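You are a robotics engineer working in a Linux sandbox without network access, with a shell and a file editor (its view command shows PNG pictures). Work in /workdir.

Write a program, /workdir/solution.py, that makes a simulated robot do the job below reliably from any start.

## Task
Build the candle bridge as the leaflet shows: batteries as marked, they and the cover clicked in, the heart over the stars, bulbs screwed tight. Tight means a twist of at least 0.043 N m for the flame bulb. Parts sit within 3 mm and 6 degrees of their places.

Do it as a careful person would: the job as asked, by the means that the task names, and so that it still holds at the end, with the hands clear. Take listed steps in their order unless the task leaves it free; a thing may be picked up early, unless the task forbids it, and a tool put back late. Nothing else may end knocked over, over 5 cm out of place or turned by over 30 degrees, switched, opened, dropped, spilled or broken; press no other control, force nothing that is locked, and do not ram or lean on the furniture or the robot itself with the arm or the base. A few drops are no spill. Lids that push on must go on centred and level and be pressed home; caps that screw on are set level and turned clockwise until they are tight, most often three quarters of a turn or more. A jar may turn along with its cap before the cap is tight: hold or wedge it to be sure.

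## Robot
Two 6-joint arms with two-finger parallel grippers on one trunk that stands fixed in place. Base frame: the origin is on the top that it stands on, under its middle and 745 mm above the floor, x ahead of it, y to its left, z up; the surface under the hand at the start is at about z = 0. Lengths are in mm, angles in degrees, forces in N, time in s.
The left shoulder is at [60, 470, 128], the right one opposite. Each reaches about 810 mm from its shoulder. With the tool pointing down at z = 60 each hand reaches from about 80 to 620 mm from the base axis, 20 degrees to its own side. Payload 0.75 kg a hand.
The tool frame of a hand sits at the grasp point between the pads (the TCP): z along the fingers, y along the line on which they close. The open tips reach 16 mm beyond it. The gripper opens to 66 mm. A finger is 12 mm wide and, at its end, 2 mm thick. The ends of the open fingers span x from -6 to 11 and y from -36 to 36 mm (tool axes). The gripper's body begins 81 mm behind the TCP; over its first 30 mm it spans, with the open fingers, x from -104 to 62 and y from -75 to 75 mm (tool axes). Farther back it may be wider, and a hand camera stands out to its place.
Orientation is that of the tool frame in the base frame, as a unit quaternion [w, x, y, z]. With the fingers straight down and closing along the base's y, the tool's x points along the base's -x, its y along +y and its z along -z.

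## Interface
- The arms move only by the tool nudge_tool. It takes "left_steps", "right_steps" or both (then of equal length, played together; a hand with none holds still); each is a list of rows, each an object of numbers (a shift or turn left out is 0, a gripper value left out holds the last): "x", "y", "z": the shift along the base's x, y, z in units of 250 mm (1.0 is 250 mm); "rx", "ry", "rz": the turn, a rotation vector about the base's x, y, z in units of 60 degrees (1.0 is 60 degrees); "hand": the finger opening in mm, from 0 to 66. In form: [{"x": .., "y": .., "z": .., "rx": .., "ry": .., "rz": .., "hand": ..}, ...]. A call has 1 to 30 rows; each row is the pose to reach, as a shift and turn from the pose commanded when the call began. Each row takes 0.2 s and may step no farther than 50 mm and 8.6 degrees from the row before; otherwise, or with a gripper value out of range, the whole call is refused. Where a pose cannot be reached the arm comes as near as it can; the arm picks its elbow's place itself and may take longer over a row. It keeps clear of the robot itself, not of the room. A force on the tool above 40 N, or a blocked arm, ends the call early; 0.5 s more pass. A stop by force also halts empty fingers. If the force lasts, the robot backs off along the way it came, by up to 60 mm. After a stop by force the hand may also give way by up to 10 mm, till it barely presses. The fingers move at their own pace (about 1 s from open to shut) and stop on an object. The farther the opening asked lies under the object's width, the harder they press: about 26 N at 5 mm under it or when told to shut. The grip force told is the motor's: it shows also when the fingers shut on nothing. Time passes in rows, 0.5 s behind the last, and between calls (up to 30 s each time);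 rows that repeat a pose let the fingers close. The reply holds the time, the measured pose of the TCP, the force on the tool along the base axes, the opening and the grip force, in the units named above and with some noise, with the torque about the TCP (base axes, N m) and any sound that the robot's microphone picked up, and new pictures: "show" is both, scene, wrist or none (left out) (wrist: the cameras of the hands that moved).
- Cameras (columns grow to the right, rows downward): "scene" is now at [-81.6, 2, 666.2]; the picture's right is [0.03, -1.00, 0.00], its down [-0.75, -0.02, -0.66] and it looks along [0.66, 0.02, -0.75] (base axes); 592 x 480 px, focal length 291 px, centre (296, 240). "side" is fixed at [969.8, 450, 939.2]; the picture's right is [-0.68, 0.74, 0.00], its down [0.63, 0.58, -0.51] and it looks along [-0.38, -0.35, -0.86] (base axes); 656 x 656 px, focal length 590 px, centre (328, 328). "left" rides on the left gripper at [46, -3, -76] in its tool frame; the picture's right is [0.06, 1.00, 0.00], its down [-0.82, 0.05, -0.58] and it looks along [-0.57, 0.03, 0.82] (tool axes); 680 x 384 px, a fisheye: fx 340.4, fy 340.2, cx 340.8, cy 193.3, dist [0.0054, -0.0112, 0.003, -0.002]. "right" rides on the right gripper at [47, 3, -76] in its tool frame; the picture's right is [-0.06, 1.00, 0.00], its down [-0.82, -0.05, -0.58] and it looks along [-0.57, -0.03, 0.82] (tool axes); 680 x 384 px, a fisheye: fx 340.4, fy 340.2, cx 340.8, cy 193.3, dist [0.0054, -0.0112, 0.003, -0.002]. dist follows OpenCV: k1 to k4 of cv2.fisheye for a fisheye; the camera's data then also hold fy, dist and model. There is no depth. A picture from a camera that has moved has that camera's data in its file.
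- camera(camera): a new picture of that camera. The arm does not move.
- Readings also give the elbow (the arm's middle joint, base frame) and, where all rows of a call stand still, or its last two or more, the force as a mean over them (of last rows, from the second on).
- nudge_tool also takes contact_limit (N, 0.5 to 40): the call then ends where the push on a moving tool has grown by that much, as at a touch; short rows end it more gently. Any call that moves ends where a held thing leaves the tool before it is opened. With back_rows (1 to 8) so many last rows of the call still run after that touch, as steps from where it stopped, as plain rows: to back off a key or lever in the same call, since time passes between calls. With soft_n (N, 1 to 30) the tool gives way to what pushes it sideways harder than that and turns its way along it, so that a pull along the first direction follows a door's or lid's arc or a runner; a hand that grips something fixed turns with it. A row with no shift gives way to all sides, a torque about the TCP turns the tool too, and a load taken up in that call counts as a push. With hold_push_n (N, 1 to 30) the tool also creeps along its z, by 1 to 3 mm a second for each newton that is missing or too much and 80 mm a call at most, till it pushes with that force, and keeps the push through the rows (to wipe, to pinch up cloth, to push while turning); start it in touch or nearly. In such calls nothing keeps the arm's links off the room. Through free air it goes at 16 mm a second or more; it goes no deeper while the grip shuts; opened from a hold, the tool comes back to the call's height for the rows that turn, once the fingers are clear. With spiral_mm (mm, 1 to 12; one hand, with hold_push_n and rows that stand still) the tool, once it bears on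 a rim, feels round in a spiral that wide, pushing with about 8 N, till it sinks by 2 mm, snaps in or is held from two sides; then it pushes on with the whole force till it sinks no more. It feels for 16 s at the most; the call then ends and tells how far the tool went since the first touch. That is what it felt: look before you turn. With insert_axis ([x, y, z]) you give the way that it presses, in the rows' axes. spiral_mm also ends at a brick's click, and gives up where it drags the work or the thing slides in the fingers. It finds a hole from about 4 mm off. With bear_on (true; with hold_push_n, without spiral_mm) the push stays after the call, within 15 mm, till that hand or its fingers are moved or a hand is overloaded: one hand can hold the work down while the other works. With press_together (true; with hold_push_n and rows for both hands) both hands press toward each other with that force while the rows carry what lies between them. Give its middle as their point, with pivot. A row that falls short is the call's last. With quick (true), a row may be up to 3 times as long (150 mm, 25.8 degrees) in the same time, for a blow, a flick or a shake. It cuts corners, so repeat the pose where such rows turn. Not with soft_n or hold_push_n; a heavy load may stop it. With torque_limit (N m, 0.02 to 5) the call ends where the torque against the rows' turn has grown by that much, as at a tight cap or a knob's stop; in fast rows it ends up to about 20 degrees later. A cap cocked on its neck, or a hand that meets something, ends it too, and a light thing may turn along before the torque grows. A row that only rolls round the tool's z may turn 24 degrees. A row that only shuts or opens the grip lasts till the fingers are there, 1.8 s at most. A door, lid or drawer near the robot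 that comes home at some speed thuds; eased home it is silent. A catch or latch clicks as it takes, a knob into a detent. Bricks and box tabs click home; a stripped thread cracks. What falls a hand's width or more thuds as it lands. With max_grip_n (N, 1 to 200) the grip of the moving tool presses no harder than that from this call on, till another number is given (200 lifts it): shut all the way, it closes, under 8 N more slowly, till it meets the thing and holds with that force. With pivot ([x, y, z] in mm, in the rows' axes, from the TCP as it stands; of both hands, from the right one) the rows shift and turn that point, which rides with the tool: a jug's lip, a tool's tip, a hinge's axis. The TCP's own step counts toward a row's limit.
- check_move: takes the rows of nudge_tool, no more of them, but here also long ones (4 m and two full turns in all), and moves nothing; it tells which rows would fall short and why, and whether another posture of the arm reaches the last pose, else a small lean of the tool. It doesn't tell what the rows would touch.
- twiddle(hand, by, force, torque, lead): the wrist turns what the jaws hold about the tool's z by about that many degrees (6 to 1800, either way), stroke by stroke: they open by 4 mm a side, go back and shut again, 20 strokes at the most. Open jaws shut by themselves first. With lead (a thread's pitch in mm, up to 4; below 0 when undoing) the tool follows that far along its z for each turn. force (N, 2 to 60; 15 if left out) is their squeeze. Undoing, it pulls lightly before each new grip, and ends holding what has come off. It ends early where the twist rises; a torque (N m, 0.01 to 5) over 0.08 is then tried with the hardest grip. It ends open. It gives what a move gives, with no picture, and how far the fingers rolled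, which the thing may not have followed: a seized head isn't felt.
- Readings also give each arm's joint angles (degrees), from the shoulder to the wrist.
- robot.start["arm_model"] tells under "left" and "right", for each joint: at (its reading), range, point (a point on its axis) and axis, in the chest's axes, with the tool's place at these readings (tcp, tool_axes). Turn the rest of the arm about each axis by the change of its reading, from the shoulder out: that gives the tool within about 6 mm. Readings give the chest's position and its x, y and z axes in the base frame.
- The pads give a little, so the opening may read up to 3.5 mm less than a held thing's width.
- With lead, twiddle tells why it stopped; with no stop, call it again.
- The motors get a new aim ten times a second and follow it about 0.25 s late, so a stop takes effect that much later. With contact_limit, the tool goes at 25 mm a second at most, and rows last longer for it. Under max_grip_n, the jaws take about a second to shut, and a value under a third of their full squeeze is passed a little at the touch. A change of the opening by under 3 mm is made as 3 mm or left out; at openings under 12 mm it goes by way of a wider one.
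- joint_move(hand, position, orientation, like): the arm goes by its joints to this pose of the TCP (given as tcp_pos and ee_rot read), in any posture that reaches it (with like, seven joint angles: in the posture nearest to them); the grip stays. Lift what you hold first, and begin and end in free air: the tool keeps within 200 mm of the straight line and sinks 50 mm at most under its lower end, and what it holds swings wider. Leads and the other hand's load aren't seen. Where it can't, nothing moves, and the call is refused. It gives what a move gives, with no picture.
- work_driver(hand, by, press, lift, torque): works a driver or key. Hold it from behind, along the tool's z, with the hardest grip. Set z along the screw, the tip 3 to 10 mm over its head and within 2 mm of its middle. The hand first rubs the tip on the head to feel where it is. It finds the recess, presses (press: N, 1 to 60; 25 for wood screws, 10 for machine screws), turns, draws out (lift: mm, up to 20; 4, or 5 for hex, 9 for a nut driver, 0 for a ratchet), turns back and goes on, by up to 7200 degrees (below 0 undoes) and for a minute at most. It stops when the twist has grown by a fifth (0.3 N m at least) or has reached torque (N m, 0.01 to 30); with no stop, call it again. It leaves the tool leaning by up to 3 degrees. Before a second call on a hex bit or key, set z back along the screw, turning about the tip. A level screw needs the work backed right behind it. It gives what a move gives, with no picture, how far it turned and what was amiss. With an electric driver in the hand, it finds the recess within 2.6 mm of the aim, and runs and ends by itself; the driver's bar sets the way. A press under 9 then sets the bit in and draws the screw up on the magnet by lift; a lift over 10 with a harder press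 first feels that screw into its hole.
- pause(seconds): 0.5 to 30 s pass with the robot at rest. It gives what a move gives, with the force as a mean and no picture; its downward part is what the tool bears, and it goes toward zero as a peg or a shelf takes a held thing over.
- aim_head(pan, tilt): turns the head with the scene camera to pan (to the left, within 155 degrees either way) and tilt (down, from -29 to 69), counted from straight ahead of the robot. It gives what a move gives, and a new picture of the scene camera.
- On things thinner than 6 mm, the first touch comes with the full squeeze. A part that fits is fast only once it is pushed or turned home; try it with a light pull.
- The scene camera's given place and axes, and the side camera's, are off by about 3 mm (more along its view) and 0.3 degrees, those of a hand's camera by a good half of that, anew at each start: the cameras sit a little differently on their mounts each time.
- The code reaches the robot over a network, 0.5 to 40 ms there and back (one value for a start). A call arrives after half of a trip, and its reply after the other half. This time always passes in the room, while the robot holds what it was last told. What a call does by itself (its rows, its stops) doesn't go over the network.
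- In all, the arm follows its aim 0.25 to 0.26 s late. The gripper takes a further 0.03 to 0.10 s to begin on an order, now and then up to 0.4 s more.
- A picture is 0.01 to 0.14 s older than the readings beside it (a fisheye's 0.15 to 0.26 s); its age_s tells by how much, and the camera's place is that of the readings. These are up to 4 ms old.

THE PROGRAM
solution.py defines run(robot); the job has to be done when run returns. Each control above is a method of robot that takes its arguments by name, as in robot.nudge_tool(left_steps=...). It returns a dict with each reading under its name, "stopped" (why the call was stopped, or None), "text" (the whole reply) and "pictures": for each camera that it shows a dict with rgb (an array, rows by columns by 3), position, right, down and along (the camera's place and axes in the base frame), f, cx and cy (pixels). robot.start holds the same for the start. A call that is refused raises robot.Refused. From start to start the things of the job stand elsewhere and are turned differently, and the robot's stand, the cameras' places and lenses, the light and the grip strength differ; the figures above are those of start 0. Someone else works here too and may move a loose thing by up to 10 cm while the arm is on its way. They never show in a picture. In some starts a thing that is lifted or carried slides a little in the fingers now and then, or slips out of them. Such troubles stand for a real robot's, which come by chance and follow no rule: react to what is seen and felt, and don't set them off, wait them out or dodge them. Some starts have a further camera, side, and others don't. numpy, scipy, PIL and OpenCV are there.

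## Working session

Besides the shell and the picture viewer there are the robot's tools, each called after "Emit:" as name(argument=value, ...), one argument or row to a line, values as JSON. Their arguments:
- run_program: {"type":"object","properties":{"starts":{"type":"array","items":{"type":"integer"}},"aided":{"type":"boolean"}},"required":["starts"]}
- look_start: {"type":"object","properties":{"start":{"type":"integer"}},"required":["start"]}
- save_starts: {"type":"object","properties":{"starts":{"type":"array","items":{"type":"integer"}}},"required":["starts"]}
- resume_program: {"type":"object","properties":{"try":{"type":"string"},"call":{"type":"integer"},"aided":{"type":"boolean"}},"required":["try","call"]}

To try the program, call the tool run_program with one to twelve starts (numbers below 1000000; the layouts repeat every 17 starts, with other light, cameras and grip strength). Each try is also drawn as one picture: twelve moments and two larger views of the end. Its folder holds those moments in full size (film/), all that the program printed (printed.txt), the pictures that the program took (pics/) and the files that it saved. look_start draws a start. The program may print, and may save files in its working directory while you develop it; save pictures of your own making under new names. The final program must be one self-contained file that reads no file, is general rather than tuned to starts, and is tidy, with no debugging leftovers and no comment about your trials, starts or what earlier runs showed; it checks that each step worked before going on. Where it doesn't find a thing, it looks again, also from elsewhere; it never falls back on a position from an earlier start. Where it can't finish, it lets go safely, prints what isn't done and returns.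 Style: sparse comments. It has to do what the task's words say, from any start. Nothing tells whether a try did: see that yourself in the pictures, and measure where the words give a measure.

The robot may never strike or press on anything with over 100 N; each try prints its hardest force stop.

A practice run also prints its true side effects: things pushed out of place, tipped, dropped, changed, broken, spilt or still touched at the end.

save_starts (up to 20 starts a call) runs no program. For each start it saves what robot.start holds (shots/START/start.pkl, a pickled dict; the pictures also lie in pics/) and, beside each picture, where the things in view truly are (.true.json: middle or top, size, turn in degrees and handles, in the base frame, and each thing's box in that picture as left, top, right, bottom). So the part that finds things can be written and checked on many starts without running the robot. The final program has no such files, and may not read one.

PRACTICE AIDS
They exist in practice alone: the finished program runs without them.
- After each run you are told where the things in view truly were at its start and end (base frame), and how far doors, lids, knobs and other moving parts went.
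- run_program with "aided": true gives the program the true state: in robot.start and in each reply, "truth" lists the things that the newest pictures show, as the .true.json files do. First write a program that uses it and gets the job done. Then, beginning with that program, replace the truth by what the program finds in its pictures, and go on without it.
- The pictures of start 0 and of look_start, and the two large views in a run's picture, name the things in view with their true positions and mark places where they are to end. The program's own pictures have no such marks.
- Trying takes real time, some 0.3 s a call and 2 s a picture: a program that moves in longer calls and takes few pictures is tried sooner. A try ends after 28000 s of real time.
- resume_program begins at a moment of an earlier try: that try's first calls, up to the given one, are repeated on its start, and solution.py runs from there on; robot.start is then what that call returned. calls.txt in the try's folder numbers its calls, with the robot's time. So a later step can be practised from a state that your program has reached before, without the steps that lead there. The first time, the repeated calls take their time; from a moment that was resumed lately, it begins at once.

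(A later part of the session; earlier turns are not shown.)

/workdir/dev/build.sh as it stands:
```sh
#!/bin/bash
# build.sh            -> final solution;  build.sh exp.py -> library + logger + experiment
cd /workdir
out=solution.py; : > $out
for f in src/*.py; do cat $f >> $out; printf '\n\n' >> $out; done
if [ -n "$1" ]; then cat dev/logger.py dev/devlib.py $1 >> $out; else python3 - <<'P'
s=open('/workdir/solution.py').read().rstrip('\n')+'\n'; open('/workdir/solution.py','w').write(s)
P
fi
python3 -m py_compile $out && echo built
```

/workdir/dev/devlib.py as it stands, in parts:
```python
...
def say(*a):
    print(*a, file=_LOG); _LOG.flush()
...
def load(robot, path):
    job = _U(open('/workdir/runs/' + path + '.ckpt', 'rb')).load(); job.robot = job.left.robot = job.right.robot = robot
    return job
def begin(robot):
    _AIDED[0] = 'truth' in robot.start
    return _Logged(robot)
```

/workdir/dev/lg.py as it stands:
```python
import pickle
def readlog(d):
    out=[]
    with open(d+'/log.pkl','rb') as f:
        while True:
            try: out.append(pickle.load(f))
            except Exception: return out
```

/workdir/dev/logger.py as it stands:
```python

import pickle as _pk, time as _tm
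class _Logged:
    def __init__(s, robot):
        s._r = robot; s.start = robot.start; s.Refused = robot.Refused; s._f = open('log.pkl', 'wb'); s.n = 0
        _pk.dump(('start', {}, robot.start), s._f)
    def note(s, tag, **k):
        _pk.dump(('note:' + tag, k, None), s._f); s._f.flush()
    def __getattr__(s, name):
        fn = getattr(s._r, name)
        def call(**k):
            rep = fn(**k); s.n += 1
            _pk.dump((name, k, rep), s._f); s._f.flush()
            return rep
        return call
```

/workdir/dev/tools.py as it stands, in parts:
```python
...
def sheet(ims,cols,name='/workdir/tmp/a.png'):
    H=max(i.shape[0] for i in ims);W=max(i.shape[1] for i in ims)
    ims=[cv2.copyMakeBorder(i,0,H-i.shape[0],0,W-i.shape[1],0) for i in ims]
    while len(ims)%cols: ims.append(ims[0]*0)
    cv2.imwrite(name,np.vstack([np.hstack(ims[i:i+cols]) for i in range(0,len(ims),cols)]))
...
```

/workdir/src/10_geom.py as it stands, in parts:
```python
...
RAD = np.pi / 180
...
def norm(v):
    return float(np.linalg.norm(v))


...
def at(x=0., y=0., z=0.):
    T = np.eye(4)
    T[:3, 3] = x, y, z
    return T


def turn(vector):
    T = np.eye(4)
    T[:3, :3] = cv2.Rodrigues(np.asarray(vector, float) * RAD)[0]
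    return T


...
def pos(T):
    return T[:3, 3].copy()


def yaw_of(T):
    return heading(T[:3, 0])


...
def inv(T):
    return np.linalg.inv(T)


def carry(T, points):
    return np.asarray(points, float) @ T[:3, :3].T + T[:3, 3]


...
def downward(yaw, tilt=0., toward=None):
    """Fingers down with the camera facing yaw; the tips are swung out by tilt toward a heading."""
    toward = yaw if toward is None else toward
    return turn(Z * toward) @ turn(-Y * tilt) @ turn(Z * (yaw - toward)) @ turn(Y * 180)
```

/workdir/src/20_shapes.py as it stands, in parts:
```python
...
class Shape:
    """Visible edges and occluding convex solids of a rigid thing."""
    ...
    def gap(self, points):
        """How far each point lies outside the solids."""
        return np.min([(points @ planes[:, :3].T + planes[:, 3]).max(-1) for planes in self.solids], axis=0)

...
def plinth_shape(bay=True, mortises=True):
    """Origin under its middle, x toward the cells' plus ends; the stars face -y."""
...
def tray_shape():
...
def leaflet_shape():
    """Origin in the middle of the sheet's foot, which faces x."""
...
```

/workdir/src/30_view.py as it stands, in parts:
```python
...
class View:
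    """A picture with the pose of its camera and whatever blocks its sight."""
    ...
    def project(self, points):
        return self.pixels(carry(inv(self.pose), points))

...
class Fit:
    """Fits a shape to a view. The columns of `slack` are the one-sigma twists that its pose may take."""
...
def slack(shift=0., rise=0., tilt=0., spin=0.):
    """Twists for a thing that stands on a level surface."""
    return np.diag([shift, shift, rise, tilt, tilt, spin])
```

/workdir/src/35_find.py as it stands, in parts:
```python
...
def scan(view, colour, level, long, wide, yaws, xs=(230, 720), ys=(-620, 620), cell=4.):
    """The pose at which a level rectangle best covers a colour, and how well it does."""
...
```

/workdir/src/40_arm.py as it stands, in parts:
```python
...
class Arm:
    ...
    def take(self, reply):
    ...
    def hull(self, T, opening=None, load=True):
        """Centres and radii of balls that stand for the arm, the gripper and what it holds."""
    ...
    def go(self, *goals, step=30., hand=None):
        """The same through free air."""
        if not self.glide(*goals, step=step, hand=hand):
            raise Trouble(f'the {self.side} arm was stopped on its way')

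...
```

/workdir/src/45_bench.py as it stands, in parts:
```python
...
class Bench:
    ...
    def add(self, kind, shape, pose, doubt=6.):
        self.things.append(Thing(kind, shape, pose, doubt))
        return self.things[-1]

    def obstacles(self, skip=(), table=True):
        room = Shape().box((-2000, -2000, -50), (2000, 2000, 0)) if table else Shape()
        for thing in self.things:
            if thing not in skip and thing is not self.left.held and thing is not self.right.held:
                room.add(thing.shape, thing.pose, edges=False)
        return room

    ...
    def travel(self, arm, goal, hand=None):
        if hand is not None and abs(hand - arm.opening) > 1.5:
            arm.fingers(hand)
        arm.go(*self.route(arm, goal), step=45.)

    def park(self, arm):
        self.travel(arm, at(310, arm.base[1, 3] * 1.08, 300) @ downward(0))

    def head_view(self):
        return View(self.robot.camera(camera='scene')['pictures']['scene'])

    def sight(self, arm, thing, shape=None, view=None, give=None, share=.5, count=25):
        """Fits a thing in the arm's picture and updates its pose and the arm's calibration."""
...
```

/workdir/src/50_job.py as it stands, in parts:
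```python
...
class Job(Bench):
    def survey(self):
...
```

```bash
cd /workdir; cat > dev/m1.py <<'E'
from tools import *
L=readlog('runs/011_start0')
import io
class U(pickle.Unpickler):
    def persistent_load(self,n): return globals()[n]
job=U(open('runs/011_start0/plinth.ckpt','rb')).load()
print('leaflet',pos(job.leaflet.pose),yaw_of(job.leaflet.pose))
print('corners',carry(job.leaflet.pose,[(0,-210,0),(-148,-210,257),(-148,210,257)]))
for i,(n,k,r) in enumerate(L):
    if r and 'right_tcp_pos' in r and 48<i<99:
        ex=[l for l in r['text'].split('\n') if 'lean' in l]
        job.right.take(r)
        pts,rad=job.right.hull(job.right.pose,load=False)
        g=job.obstacles(skip=[t for t in job.things if t.kind!='leaflet'],table=False).gap(pts)
        print(i,n,r['right_tcp_pos'],r['right_elbow'],r['right_joint angles'],'gap %.0f at %d'%(g.min(),g.argmin()),pts[g.argmin()],ex)
E
cd dev; cd ..; PYTHONPATH=dev python3 dev/m1.py
```

```text
Traceback (most recent call last):
  File "/workdir/dev/m1.py", line 1, in <module>
    from tools import *
  File "/workdir/dev/tools.py", line 4, in <module>
    for _f in sorted(glob.glob('/workdir/src/*.py')): exec(compile(open(_f).read(),_f,'exec'))
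                                                      ~~~~^^^^^^^^^^^^^^^^^^^^^^^^^^^^^^^^^^^^
  File "/workdir/src/10_geom.py", line 6, in <module>
    import cv2
ModuleNotFoundError: No module named 'cv2'
```

```bash
cd /workdir; echo $PYTHONPATH; python3 dev/m1.py
```

```text
leaflet [270.09 -52.97   0.  ] -1.4793647933917606
corners [[ 264.66 -262.9     0.  ]
 [ 116.71 -259.08  257.  ]
 [ 127.56  160.78  257.  ]]
50 nudge_tool [329.5, 99.8, 108.2] [181.9, -237.0, 283.9] [62.4, 48.2, 0.0, 39.7, 7.4, 72.6, -25.7] gap 45 at 4 [ 146.09 -305.1   295.02] []
52 nudge_tool [326.4, 107.1, 71.2] [181.0, -230.1, 274.9] [63.3, 50.1, 0.0, 43.1, 6.7, 67.1, -24.8] gap 37 at 167 [244.02  25.88 122.52] []
54 nudge_tool [327.2, 108.7, 63.9] [181.0, -230.1, 274.9] [63.3, 50.1, 0.0, 44.8, 6.8, 64.7, -24.3] gap 32 at 167 [243.69  27.9  114.04] []
55 nudge_tool [322.4, 105.4, 53.8] [180.0, -229.9, 275.2] [63.5, 50.0, 0.0, 46.5, 7.0, 64.3, -24.8] gap 25 at 167 [240.2   24.72 106.31] ['the right upper arm leant on something, up to 5 N']
56 nudge_tool [324.7, 107.4, 61.3] [180.0, -229.9, 275.2] [63.4, 50.1, 0.0, 45.1, 6.9, 65.1, -24.7] gap 30 at 167 [242.12  26.36 112.65] []
57 nudge_tool [327.1, 110.9, 68.2] [180.0, -229.9, 275.2] [63.4, 50.1, 0.0, 44.0, 6.7, 65.0, -24.6] gap 34 at 167 [243.82  29.15 117.27] []
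58 nudge_tool [325.1, 108.1, 57.3] [180.0, -229.9, 275.2] [63.5, 50.0, 0.0, 46.1, 6.8, 63.6, -24.6] gap 28 at 167 [241.99  27.03 107.66] []
59 nudge_tool [323.9, 109.3, 63.9] [180.0, -229.9, 275.2] [63.5, 50.0, 0.0, 44.8, 7.2, 65.1, -24.6] gap 31 at 167 [241.31  27.88 114.77] []
60 nudge_tool [324.4, 109.2, 63.9] [180.0, -229.9, 275.2] [63.5, 50.0, 0.0, 44.8, 7.0, 65.0, -24.6] gap 31 at 167 [241.64  27.8  114.55] []
61 nudge_tool [325.1, 108.5, 59.0] [180.0, -229.9, 275.2] [63.4, 50.0, 0.0, 45.8, 7.0, 64.0, -24.7] gap 29 at 167 [242.15  27.29 109.51] []
62 nudge_tool [325.4, 108.5, 65.0] [180.0, -229.9, 275.2] [63.4, 50.1, 0.0, 44.4, 6.9, 65.4, -24.7] gap 32 at 167 [242.72  27.22 115.77] []
63 nudge_tool [325.6, 109.3, 63.3] [180.0, -229.9, 275.2] [63.5, 50.1, 0.0, 44.9, 6.8, 64.6, -24.6] gap 31 at 167 [242.56  28.01 113.32] []
64 nudge_tool [325.1, 107.5, 52.2] [179.9, -230.1, 274.1] [63.4, 50.3, 0.0, 46.4, 6.8, 63.4, -25.0] gap 26 at 167 [242.45  26.25 103.1 ] []
67 nudge_tool [326.2, 108.7, 52.1] [180.9, -229.1, 272.9] [63.4, 50.5, 0.0, 46.1, 6.9, 63.1, -25.0] gap 26 at 167 [243.35  27.36 102.44] []
70 nudge_tool [325.3, 108.2, 49.2] [180.9, -229.1, 272.9] [63.4, 50.5, 0.0, 46.7, 7.2, 62.7, -25.3] gap 25 at 167 [242.9   26.55  99.86] []
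73 nudge_tool [325.7, 108.6, 45.8] [180.9, -229.1, 272.9] [63.4, 50.5, 0.0, 47.4, 7.2, 61.7, -25.4] gap 23 at 167 [243.06  26.86  95.87] []
76 nudge_tool [325.0, 108.9, 41.3] [181.0, -228.9, 272.1] [63.4, 50.6, 0.0, 48.1, 7.1, 60.8, -25.2] gap 19 at 167 [242.1   27.28  91.23] []
79 nudge_tool [325.0, 109.0, 41.1] [181.0, -228.9, 272.1] [63.4, 50.7, 0.0, 48.0, 7.1, 60.8, -25.2] gap 19 at 167 [242.13  27.43  91.03] []
82 joint_move [325.0, 108.9, 41.0] [181.0, -228.9, 272.1] [63.5, 50.7, 0.0, 48.0, 7.1, 60.9, -25.2] gap 19 at 167 [242.12  27.37  90.98] []
83 nudge_tool [325.4, 108.9, 39.9] [180.0, -228.8, 272.0] [63.5, 50.6, 0.0, 48.3, 7.0, 60.5, -25.2] gap 19 at 167 [242.3   27.36  89.6 ] []
85 nudge_tool [327.2, 108.9, 73.4] [180.1, -229.9, 274.9] [63.4, 50.0, 0.0, 43.0, 6.2, 66.7, -24.1] gap 37 at 167 [243.6   28.07 123.44] []
87 nudge_tool [327.6, 109.6, 75.4] [180.1, -231.0, 276.1] [63.4, 49.8, 0.0, 43.0, 6.2, 66.4, -24.1] gap 38 at 167 [243.82  28.54 124.69] []
88 nudge_tool [325.4, 107.0, 69.7] [180.1, -231.0, 276.1] [63.5, 49.8, 0.0, 44.1, 6.4, 66.3, -24.4] gap 34 at 167 [242.39  26.14 120.65] []
89 nudge_tool [329.7, 118.2, 58.6] [182.2, -224.0, 263.0] [63.6, 52.6, 0.0, 41.2, 6.4, 64.8, -24.6] gap 31 at 167 [246.26  36.01 106.52] ['the right upper arm leant on something, up to 5 N']
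91 nudge_tool [343.7, 128.4, 38.9] [190.0, -215.2, 235.9] [63.0, 58.0, 0.0, 34.6, 6.2, 64.9, -24.0] gap 30 at 167 [258.25  47.2   84.96] []
93 nudge_tool [344.4, 134.6, 38.0] [191.0, -212.0, 228.0] [63.2, 59.8, 0.0, 31.6, 6.1, 65.4, -23.9] gap 29 at 167 [258.87  52.67  82.46] []
95 nudge_tool [346.3, 144.5, 37.1] [192.0, -206.9, 211.1] [63.4, 63.0, 0.0, 25.9, 6.1, 66.5, -23.5] gap 28 at 167 [260.38  61.46  78.88] []
97 joint_move [346.4, 144.5, 37.0] [192.0, -206.9, 211.1] [63.4, 63.0, 0.0, 25.8, 6.0, 66.5, -23.5] gap 28 at 167 [260.45  61.44  78.71] []
98 nudge_tool [324.4, 106.3, 95.4] [179.1, -231.9, 279.0] [63.5, 49.1, 0.0, 40.3, 6.3, 70.7, -23.7] gap 42 at 4 [ 144.29 -301.09  291.9 ] []
```

```bash
cd /workdir; cat > dev/m2.py <<'E'
from tools import *
L=readlog('runs/011_start0')
S=[(i,r['pictures']['side']) for i,(n,k,r) in enumerate(L) if r and 'side' in r.get('pictures',{})]
print([i for i,_ in S])
ims=[]
for i,p in S:
    if i in (0,32,65,90,92,96,101):
        im=p['rgb'][0:200,240:440,::-1]; im=cv2.resize(im,None,fx=2,fy=2,interpolation=cv2.INTER_CUBIC).copy(); cv2.putText(im,str(i),(5,20),0,.7,(0,255,0),2); ims.append(im)
sheet(ims,4)
print(L[55][2]['text'])
E
python3 dev/m2.py; ls runs/011_start0 | head -40; cat runs/011_start0/*.txt | grep -i -n "side eff" 
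```

```text
[0, 20, 23, 26, 32, 65, 68, 71, 74, 77, 80, 84, 90, 92, 94, 96, 101]
t: 82.9
left_tcp_pos: [305.5, 509.7, 303.3]
left_ee_rot: [-0.008, -0.034, 0.999, 0.001]
left_wrist_force: [-0.9, -0.6, 0.0]
left_mean force: [-0.87, -0.41, -0.51]
left_torque: [-0.07, -0.02, 0.0]
left_opening: 65.7
left_gripper_force: 0.1
left_joint angles: [-9.1, -18.6, 0.0, 94.8, -0.1, 104.7, -5.3]
left_elbow: [21.1, 463.9, 431.0]
right_tcp_pos: [322.4, 105.4, 53.8]
right_ee_rot: [0.138, -0.673, 0.719, 0.111]
right_wrist_force: [1.7, 1.0, -2.9]
right_mean force: [3.51, 5.7, -2.02]
right_torque: [0.23, -0.15, -0.01]
right_opening: 24.6
right_gripper_force: 25.3
right_joint angles: [63.5, 50.0, 0.0, 46.5, 7.0, 64.3, -24.8]
right_elbow: [180.0, -229.9, 275.2]
right joints allow a turn about the tool's z of: [200.0, -150.0]
the right upper arm leant on something, up to 5 N
chest position: [0.0, -0.0, 127.8]
chest axes: [[1.0, 0.0, 0.0], [0.0, 1.0, 0.0], [0.0, 0.0, 1.0]]
head pan, tilt: [1.5, 48.4]
calls.txt
film
film.png
fit001.jpg
fit002.jpg
fit003.jpg
fit004.jpg
fit005.jpg
fit006.jpg
fit007.jpg
fit008.jpg
fit009.jpg
fit010.jpg
fit011.jpg
fit012.jpg
fit013.jpg
fit014.jpg
fit015.jpg
fit016.jpg
fit017.jpg
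fit018.jpg
log.pkl
notes.txt
pics
plinth.ckpt
printed.txt
solution.py
survey.ckpt
```

View /workdir/tmp/a.png

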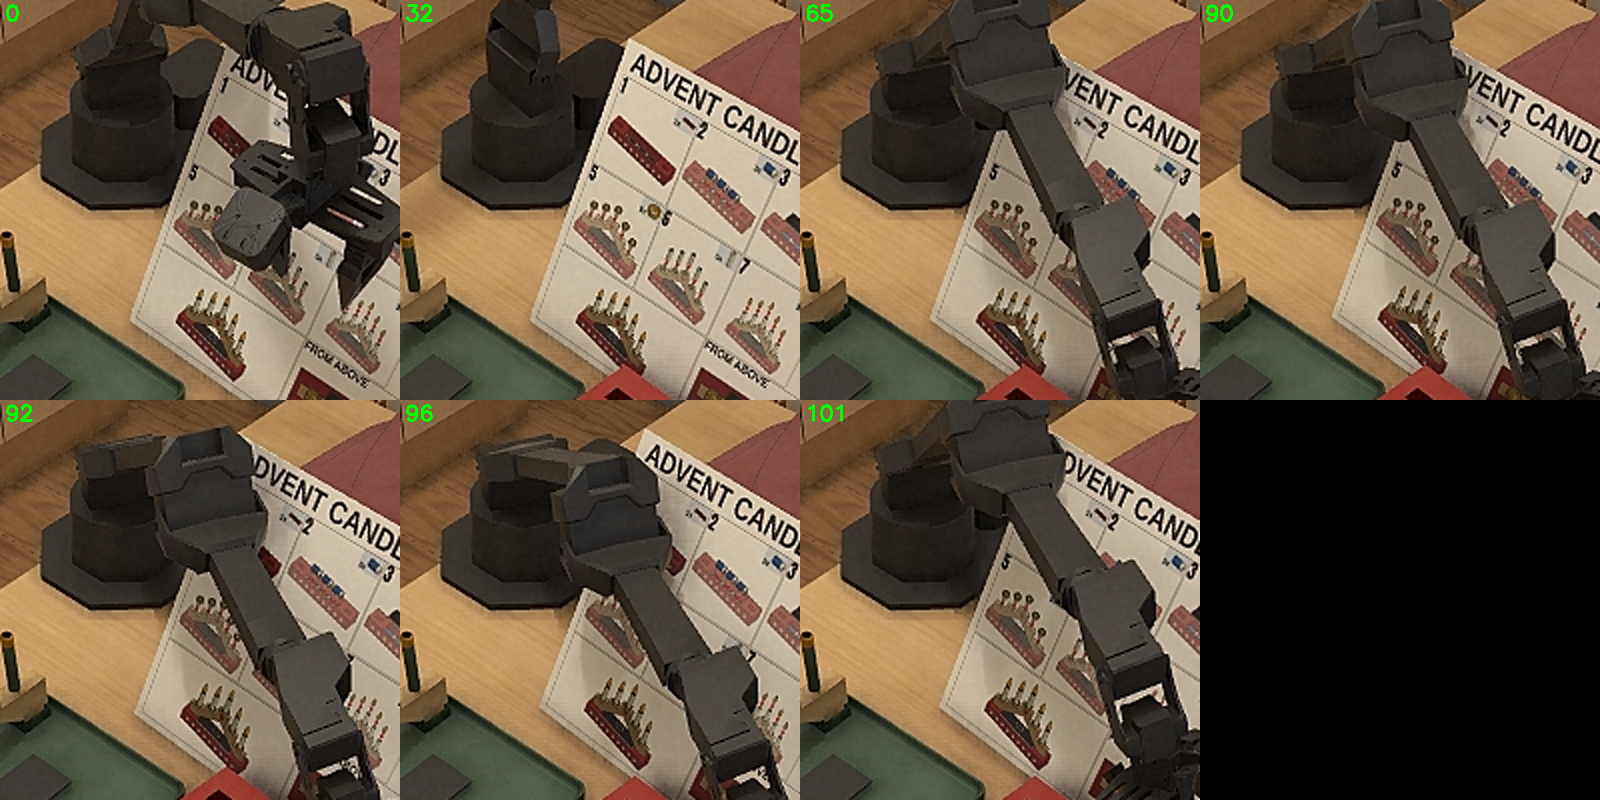

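```bash
cd /workdir; cat dev/f2.py; cat > dev/m3.py <<'E'
from tools import *
out={}
for s in range(17):
    st=pickle.load(open(f'shots/{s}/start.pkl','rb'))
    v=View(st['pictures']['scene'])
    def find(shape, colour, level, long, wide, yaws, off=np.eye(4), **k):
        T, _ = scan(v, colour, level, long, wide, yaws, **k)
        return Fit(v, shape, T @ off, slack(10, 0, 0, 3)).pose
    P=find(plinth_shape(), 'red', 30, 336, 90, range(0, 180, 4))
    L=find(tray_shape(), 'green', 8, 340, 250, range(-44, 46, 3), ys=(100, 700))
    R=find(tray_shape(), 'green', 8, 340, 250, range(-44, 46, 3), ys=(-700, 0))
    F=find(leaflet_shape(), 'pale', 0, 188, 420, range(-20, 21, 2), at(94, 0, 0), xs=(0, 330), ys=(-420, 420))
    f=lambda T:'(%4.0f %4.0f %4.0f)'%(T[0,3],T[1,3],yaw_of(T))
    print(s,'plinth',f(P),'L',f(L),'R',f(R),'leaf',f(F),'side' in st['pictures'], st['left_tcp_pos'],st['right_tcp_pos'], np.round(st['arm_model']['left']['point'][1]))
    out[s]=dict(P=P,L=L,R=R,F=F)
pickle.dump(out,open('tmp/layouts.pkl','wb'))
E
python3 dev/m3.py
```

```text
from tools import *
from c1 import MOUNT,handview
from scipy.interpolate import PchipInterpolator
def things(s):
    th={}
    for f in glob.glob(f'shots/{s}/pics/*.true.json'):
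        for t in json.load(open(f))['things']: th[(t['name'],tuple(t['centre']))]=t
    return list(th.values())
def frame(s):
    r=np.array(sorted([t['centre'] for t in things(s) if t['name']=='drip ring'])); q=np.array(sorted([t['centre'] for t in things(s) if t['name']=='candle sleeve']))
    c=(r.mean(0)+q.mean(0))/2; yaw=heading(r[-1]-r[0]+q[-1]-q[0]); return flat(c[0],c[1],4,yaw)@at(0,37.5,0)
def base(_=None,__=None):
    s=Shape()
    for i in range(-2,3): s.add(ring_shape(),at(64*i,-75,0)).add(sleeve_shape(),at(64*i,0,0))
    return s
def views():
    out=[]
    for n in range(15,22):
        r=pickle.load(open(f'runs/004_start13/v{n}.pkl','rb')); out.append((handview(r['pictures']['left'],'left'),frame(13)))
    for s in (2,3,15):
        D=[d for d in pickle.load(open(f'tmp/cal_005_start{s}.pkl','rb')) if d[0]=='left' and d[1][1,3]>290]
        out+=[(handview(d[5],'left',d[6]['left_opening']),frame(s)) for d in D[:6]]
    return out
if __name__=='__main__':
    V=views(); ims=[]
    for v,T in V[:7]:
        f=Fit(v,base(),T,np.zeros((6,0))); print(f.matched,f.seen,f.scatter); v.pose=f.camera
    for k in (2,3,4):
        v,T=V[k]
        for i in ((-2,) if k<4 else (-2,-1)):
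            B=T@at(64*i,75,0); d=pos(B)-pos(v.pose); P=at(*pos(B))@turn(Z*(heading(d)-90))@turn(X*90)
            ims.append(rect_im(v,P,(-20,20),(-12,62),s=10,gamma=.55))
    v,T=V[5]; B=T@at(-128,-75,0); ims.append(rect_im(v,B@at(0,0,12),(-24,24),(-30,30),s=10,gamma=.55))
    v,T=V[6]; ims.append(rect_im(v,B@at(0,0,3),(-24,24),(-30,30),s=10,gamma=.55))
    sheet(ims,3)
0 plinth ( 471   70   94) L ( 456  381    0) R ( 470 -258    1) leaf ( 270  -53   -1) True [311.1, 280.2, 311.7] [288.4, -10.3, 223.5] [ 60. 470.   0.]
1 plinth ( 434   79  103) L ( 469  398    0) R ( 486 -255    2) leaf ( 281   46    0) True [320.4, 391.3, 340.9] [395.3, -470.2, 203.2] [ 60. 470.   0.]
2 plinth ( 481   61   92) L ( 468  393   -0) R ( 475 -252   -0) leaf ( 272  -11   -0) True [303.3, 392.3, 317.1] [395.7, -469.5, 203.5] [ 60. 470.   0.]
3 plinth ( 486   69   92) L ( 482  395    1) R ( 473 -252    2) leaf ( 264    1   -1) True [307.0, 284.4, 342.8] [395.5, -469.4, 203.6] [ 60. 470.   0.]
4 plinth ( 515   49  111) L ( 477  379   -1) R ( 481 -268    3) leaf ( 271   -2   -3) True [270.8, 319.0, 348.5] [287.5, -24.9, 223.8] [ 60. 470.   0.]
5 plinth ( 445   57   79) L ( 479  388   -2) R ( 479 -261    3) leaf ( 262   10   -3) True [359.3, 395.2, 279.4] [288.7, -9.6, 223.6] [ 60. 470.   0.]
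6 plinth ( 492   81   98) L ( 470  402   -0) R ( 482 -241   -1) leaf ( 266   96    5) True [299.0, 292.9, 322.8] [395.8, -471.0, 203.5] [ 60. 470.   0.]
7 plinth ( 501   61   90) L ( 467  383    2) R ( 464 -257   -0) leaf ( 267   81   -2) True [318.6, 357.6, 298.1] [288.2, -17.8, 223.5] [ 60. 470.   0.]
8 plinth ( 439   70   85) L ( 476  399   -2) R ( 481 -247   -2) leaf ( 253  -43   -1) True [267.9, 321.5, 356.9] [395.5, -470.3, 203.2] [ 60. 470.   0.]
9 plinth ( 500   81   86) L ( 466  407    2) R ( 461 -243   -2) leaf ( 253  140    0) True [415.3, 384.5, 269.0] [288.7, -2.1, 222.6] [ 60. 470.   0.]
10 plinth ( 425   68   83) L ( 478  397    5) R ( 470 -256    2) leaf ( 258   22   -1) True [287.9, 340.9, 335.8] [289.0, -1.0, 223.4] [ 60. 470.   0.]
11 plinth ( 514   79   92) L ( 470  402    2) R ( 466 -253   -0) leaf ( 262  153    2) True [355.9, 331.5, 299.6] [395.5, -469.7, 203.4] [ 60. 470.   0.]
12 plinth ( 459   79   82) L ( 465  398   -1) R ( 485 -247   -2) leaf ( 267  100    1) True [285.7, 306.4, 348.1] [395.5, -470.0, 203.4] [ 60. 470.   0.]
13 plinth ( 472   69   90) L ( 480  386    2) R ( 491 -240    1) leaf ( 259   38    1) True [271.0, 319.1, 341.3] [287.8, -20.4, 223.3] [ 60. 470.   0.]
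14 plinth ( 435   60  106) L ( 459  389   -2) R ( 485 -267   -3) leaf ( 283   18   -1) True [270.4, 319.5, 335.1] [289.0, -4.3, 223.6] [ 60. 470.   0.]
15 plinth ( 483   73   85) L ( 468  392   -0) R ( 469 -260   -1) leaf ( 272   82    0) True [316.9, 407.3, 322.8] [395.6, -470.5, 203.6] [ 60. 470.   0.]
16 plinth ( 447   61  103) L ( 464  390    1) R ( 468 -256    0) leaf ( 258  -37    2) True [328.6, 325.0, 252.9] [395.1, -470.8, 203.2] [ 60. 470.   0.]
```

```bash
cd /workdir
cat > dev/x4.py <<'E'
def run(robot):
    j = Job(begin(robot)); j.survey(); arm = j.left
    group = Shape()
    for t in j.rings + j.sleeves: group.add(t.shape, inv(j.ltray.pose) @ t.pose)
    for x, y, z, yaw in ((420, 400, 200, 0), (330, 330, 170, -30), (480, 360, 170, -20), (380, 420, 170, 20)):
        j.travel(arm, at(x, y, z) @ downward(yaw))
        j.sight(arm, j.ltray, shape=group)
    say('errors', arm.errors)
    ref = [None]
    def leaf():
        v = View(j.robot.camera(camera='side')['pictures']['side'])
        patch = cv2.GaussianBlur(v.rgb.mean(2), (0, 0), .8)
        c = v.project(carry(j.leaflet.pose, [(-30, 120, 52)]))[0].astype(int)
        p = patch[c[1] - 24:c[1] + 24, c[0] - 24:c[0] + 24].astype(np.float32)
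        if ref[0] is None: ref[0] = p
        w = np.eye(2, 3, dtype=np.float32)
        try: _, w = cv2.findTransformECC(ref[0], p, w, cv2.MOTION_TRANSLATION)
        except Exception: return 9
        return norm(w[:, 2])
    def pose(head, r, h):
        return at(60 + r * np.cos(head * RAD), 470 + r * np.sin(head * RAD), h + 128 - 200) @ downward(head)
    def probe(name, poses):
        ref[0] = None
        j.travel(arm, poses[0]); leaf()
        for T in poses[1:]:
            arm.go(T); d = leaf()
            q = arm.q + arm.errors[:6]
            link = arm.base @ turn(Z * q[0]) @ turn(Y * q[1])
            e = carry(inv(link) @ j.leaflet.pose, np.linspace((0, 210, 0), (-148, 210, 257), 7)[3:])
            say(name, q[:3], 'moved %.2f' % d, 'lean' in arm.reply['text'], e.round().tolist())
            if d > .6: break
        arm.go(poses[0])
        say('leaflet', pos(j.leaflet.pose), yaw_of(j.leaflet.pose))
    probe('A', [pose(h, 540, 240) for h in np.arange(-22, -50, -1.)])
    j.leaflet.doubt = 3; j.park(arm); j.sight(None, j.leaflet, view=j.head_view())
    probe('B', [pose(-62, r, 280) for r in np.arange(400, 530, 6.)])
    j.park(arm)
E
dev/build.sh dev/x4.py
```

```text
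built
```

Emit:
run_program(
  starts=[11],
)

```text
start 11: the program ran to its end; ended at 81 s after 80 calls; force stops 0; side effects: none; picture: runs/012_start11/film.png
truly, at the start (base frame, mm): candle plinth middle [516.0, 80.0, 21.0], turned 92.0 degrees; stepped arch middle [470.0, -340.0, 101.0], turned -180.0 degrees; drip ring middle [606.0, 336.0, 10.0], turned 92.0 degrees; candle sleeve middle [604.0, 411.0, 37.0], turned 92.0 degrees; drip ring middle [542.0, 334.0, 10.0], turned 92.0 degrees; candle sleeve middle [540.0, 409.0, 37.0], turned 92.0 degrees; drip ring middle [478.0, 332.0, 10.0], turned 92.0 degrees; candle sleeve middle [476.0, 407.0, 37.0], turned 92.0 degrees; drip ring middle [414.0, 330.0, 10.0], turned 92.0 degrees; candle sleeve middle [412.0, 405.0, 37.0], turned 92.0 degrees; drip ring middle [350.0, 328.0, 10.0], turned 92.0 degrees; candle sleeve middle [348.0, 403.0, 37.0], turned 92.0 degrees; blue battery middle [586.0, -180.0, 17.0], turned 90.0 degrees; blue battery middle [516.0, -180.0, 17.0], turned 90.0 degrees; blue battery middle [446.0, -180.0, 17.0], turned 90.0 degrees; battery cover middle [470.0, -263.0, 15.0], turned -180.0 degrees
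truly, at the end (base frame, mm): candle plinth middle [516.0, 80.0, 21.0], turned 92.0 degrees; stepped arch middle [470.0, -340.0, 101.0], turned -180.0 degrees; drip ring middle [606.0, 336.0, 10.0], turned 92.0 degrees; candle sleeve middle [604.0, 411.0, 37.0], turned 92.0 degrees; drip ring middle [542.0, 334.0, 10.0], turned 92.0 degrees; candle sleeve middle [540.0, 409.0, 37.0], turned 92.0 degrees; drip ring middle [478.0, 332.0, 10.0], turned 92.0 degrees; candle sleeve middle [476.0, 407.0, 37.0], turned 92.0 degrees; drip ring middle [414.0, 330.0, 10.0], turned 92.0 degrees; candle sleeve middle [412.0, 405.0, 37.0], turned 92.0 degrees; drip ring middle [350.0, 328.0, 10.0], turned 92.0 degrees; candle sleeve middle [348.0, 403.0, 37.0], turned 92.0 degrees; blue battery middle [586.0, -180.0, 17.0], turned 90.0 degrees; blue battery middle [516.0, -180.0, 17.0], turned 90.0 degrees; blue battery middle [446.0, -180.0, 17.0], turned 90.0 degrees; battery cover middle [470.0, -263.0, 15.0], turned -180.0 degrees
```

```bash
cd /workdir; cat runs/012_start11/notes.txt | cut -c1-200
```

```text
   fit 1 find_fingertips<survey 87/98 sc 0.20 moved [0. 0. 0. 0. 0. 0.] cam [ 1.7 -1.5 -3.2 -0.1  0.   0.1]
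   fit 2 find_fingertips<survey 96/98 sc 0.20 moved [0. 0. 0. 0. 0. 0.] cam [ 1.5 -0.5 -1.   0.  -0.   0.1]
   fit 3 find<survey 354/423 sc 0.42 moved [ 0.4 -1.2  0.   0.   0.  -0.1] cam [0. 0. 0. 0. 0. 0.]
   fit 4 find<survey 114/120 sc 0.13 moved [-4.  -1.5  0.   0.   0.   1. ] cam [0. 0. 0. 0. 0. 0.]
   fit 5 find<survey 132/170 sc 0.24 moved [ 0.3  2.7  0.   0.   0.  -1. ] cam [0. 0. 0. 0. 0. 0.]
   fit 6 find<survey 84/94 sc 0.16 moved [-0.4  1.3  0.   0.   0.  -0.5] cam [0. 0. 0. 0. 0. 0.]
   fit 7 sight<run 730/835 sc 0.38 moved [ 4.3  1.   0.  -0.   0.  -0.3] cam [-2.4 -3.4  0.1 -0.1 -0.5 -0.2]
   fit 8 sight<run 531/684 sc 0.36 moved [-0.   0.5  0.   0.   0.  -0.1] cam [ 0.  -0.8 -0.1 -0.  -0.1 -0.2]
   fit 9 sight<run 495/566 sc 0.35 moved [ 0.9 -1.1  0.  -0.  -0.  -0.1] cam [ 0.5  1.2 -0.7  0.   0.1  0. ]
   fit 10 sight<run 542/583 sc 0.34 moved [ 0.3  0.5 -0.   0.  -0.  -0. ] cam [ 0.3 -0.2  0.8 -0.1 -0.   0. ]
errors [-0.6 -0.2  0.2  0.  -0.4 -0.2  1.7 -1.5 -3.2 -0.1  0.   0.1 -0.2 -0.   0.3 -0.  -0.  -0. ]
A [-23.1  41.8  37.3] moved 0.03 False [[115.0, -53.0, 104.0], [70.0, -63.0, 121.0], [25.0, -73.0, 138.0], [-21.0, -84.0, 155.0]]
A [-24.2  42.2  36.6] moved 0.02 False [[115.0, -50.0, 105.0], [70.0, -61.0, 122.0], [25.0, -71.0, 139.0], [-21.0, -82.0, 156.0]]
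A [-25.   42.2  36.7] moved 0.03 False [[116.0, -48.0, 106.0], [71.0, -59.0, 123.0], [26.0, -70.0, 139.0], [-20.0, -81.0, 156.0]]
A [-26.1  42.2  36.8] moved 0.02 False [[116.0, -45.0, 106.0], [72.0, -56.0, 123.0], [27.0, -68.0, 140.0], [-18.0, -79.0, 157.0]]
A [-27.1  42.2  35.9] moved 0.01 False [[117.0, -42.0, 107.0], [72.0, -54.0, 124.0], [27.0, -66.0, 141.0], [-17.0, -77.0, 158.0]]
A [-28.2  42.2  37. ] moved 0.04 False [[118.0, -39.0, 107.0], [73.0, -51.0, 125.0], [28.0, -63.0, 142.0], [-16.0, -76.0, 159.0]]
A [-29.   42.2  36.3] moved 0.04 False [[118.0, -37.0, 108.0], [74.0, -49.0, 125.0], [29.0, -62.0, 143.0], [-15.0, -74.0, 160.0]]
A [-30.1  42.1  37.1] moved 0.06 False [[119.0, -34.0, 108.0], [74.0, -46.0, 126.0], [30.0, -59.0, 143.0], [-14.0, -72.0, 161.0]]
A [-31.1  42.1  36.7] moved 0.04 False [[119.0, -31.0, 108.0], [75.0, -44.0, 126.0], [31.0, -57.0, 144.0], [-13.0, -71.0, 162.0]]
A [-32.2  42.2  36.8] moved 0.04 False [[119.0, -28.0, 109.0], [75.0, -41.0, 127.0], [31.0, -55.0, 145.0], [-13.0, -69.0, 163.0]]
A [-32.9  42.3  36.6] moved 0.01 False [[119.0, -26.0, 109.0], [76.0, -40.0, 127.0], [32.0, -54.0, 145.0], [-12.0, -67.0, 163.0]]
A [-33.8  42.3  35.9] moved 0.04 False [[120.0, -23.0, 109.0], [76.0, -37.0, 128.0], [32.0, -52.0, 146.0], [-11.0, -66.0, 164.0]]
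A [-35.1  42.2  36.9] moved 0.03 False [[120.0, -19.0, 110.0], [77.0, -34.0, 128.0], [33.0, -49.0, 147.0], [-10.0, -64.0, 165.0]]
A [-36.   42.2  36.8] moved 0.07 False [[120.0, -17.0, 110.0], [77.0, -32.0, 128.0], [34.0, -47.0, 147.0], [-9.0, -62.0, 166.0]]
A [-37.2  42.2  36.3] moved 0.11 False [[121.0, -13.0, 110.0], [78.0, -29.0, 129.0], [35.0, -44.0, 148.0], [-8.0, -60.0, 167.0]]
A [-38.1  42.2  37.2] moved 0.10 False [[121.0, -11.0, 110.0], [78.0, -27.0, 129.0], [35.0, -42.0, 148.0], [-8.0, -58.0, 167.0]]
A [-39.1  42.2  36.8] moved 0.07 False [[121.0, -8.0, 110.0], [78.0, -24.0, 129.0], [36.0, -40.0, 149.0], [-7.0, -56.0, 168.0]]
A [-40.   42.1  36.4] moved 0.05 False [[121.0, -5.0, 110.0], [79.0, -22.0, 130.0], [36.0, -38.0, 149.0], [-6.0, -54.0, 168.0]]
A [-41.2  42.1  37. ] moved 0.09 False [[121.0, -2.0, 110.0], [79.0, -19.0, 130.0], [37.0, -35.0, 149.0], [-5.0, -52.0, 169.0]]
A [-42.1  42.6  36. ] moved 0.05 False [[120.0, 0.0, 111.0], [78.0, -17.0, 131.0], [36.0, -34.0, 150.0], [-6.0, -51.0, 170.0]]
A [-43.1  42.4  36.8] moved 0.13 False [[121.0, 3.0, 111.0], [79.0, -14.0, 131.0], [37.0, -31.0, 150.0], [-5.0, -49.0, 170.0]]
A [-44.2  42.4  36.7] moved 0.39 False [[121.0, 7.0, 111.0], [79.0, -11.0, 131.0], [37.0, -29.0, 151.0], [-4.0, -46.0, 171.0]]
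A [-45.1  42.4  36.6] moved 0.34 False [[121.0, 9.0, 111.0], [79.0, -9.0, 131.0], [38.0, -27.0, 151.0], [-4.0, -45.0, 171.0]]
A [-46.1  42.3  36.8] moved 2.00 False [[121.0, 12.0, 110.0], [79.0, -6.0, 131.0], [38.0, -25.0, 151.0], [-3.0, -43.0, 172.0]]
leaflet [261.6 152.6   0. ] 1.542943772863687
   fit 11 sight<run 84/94 sc 0.16 moved [ 0.  0. -0. -0. -0.  0.] cam [0. 0. 0. 0. 0. 0.]
B [-62.    8.6  82.7] moved 0.29 False [[152.0, 56.0, 24.0], [135.0, 34.0, 64.0], [117.0, 12.0, 105.0], [100.0, -10.0, 146.0]]
B [-62.   10.1  80.7] moved 0.33 False [[151.0, 56.0, 27.0], [133.0, 34.0, 68.0], [115.0, 12.0, 108.0], [97.0, -10.0, 148.0]]
B [-62.   11.3  79. ] moved 0.75 False [[151.0, 56.0, 31.0], [132.0, 34.0, 70.0], [113.0, 12.0, 110.0], [93.0, -10.0, 150.0]]
leaflet [261.6 152.6  -0. ] 1.546533790414416
```

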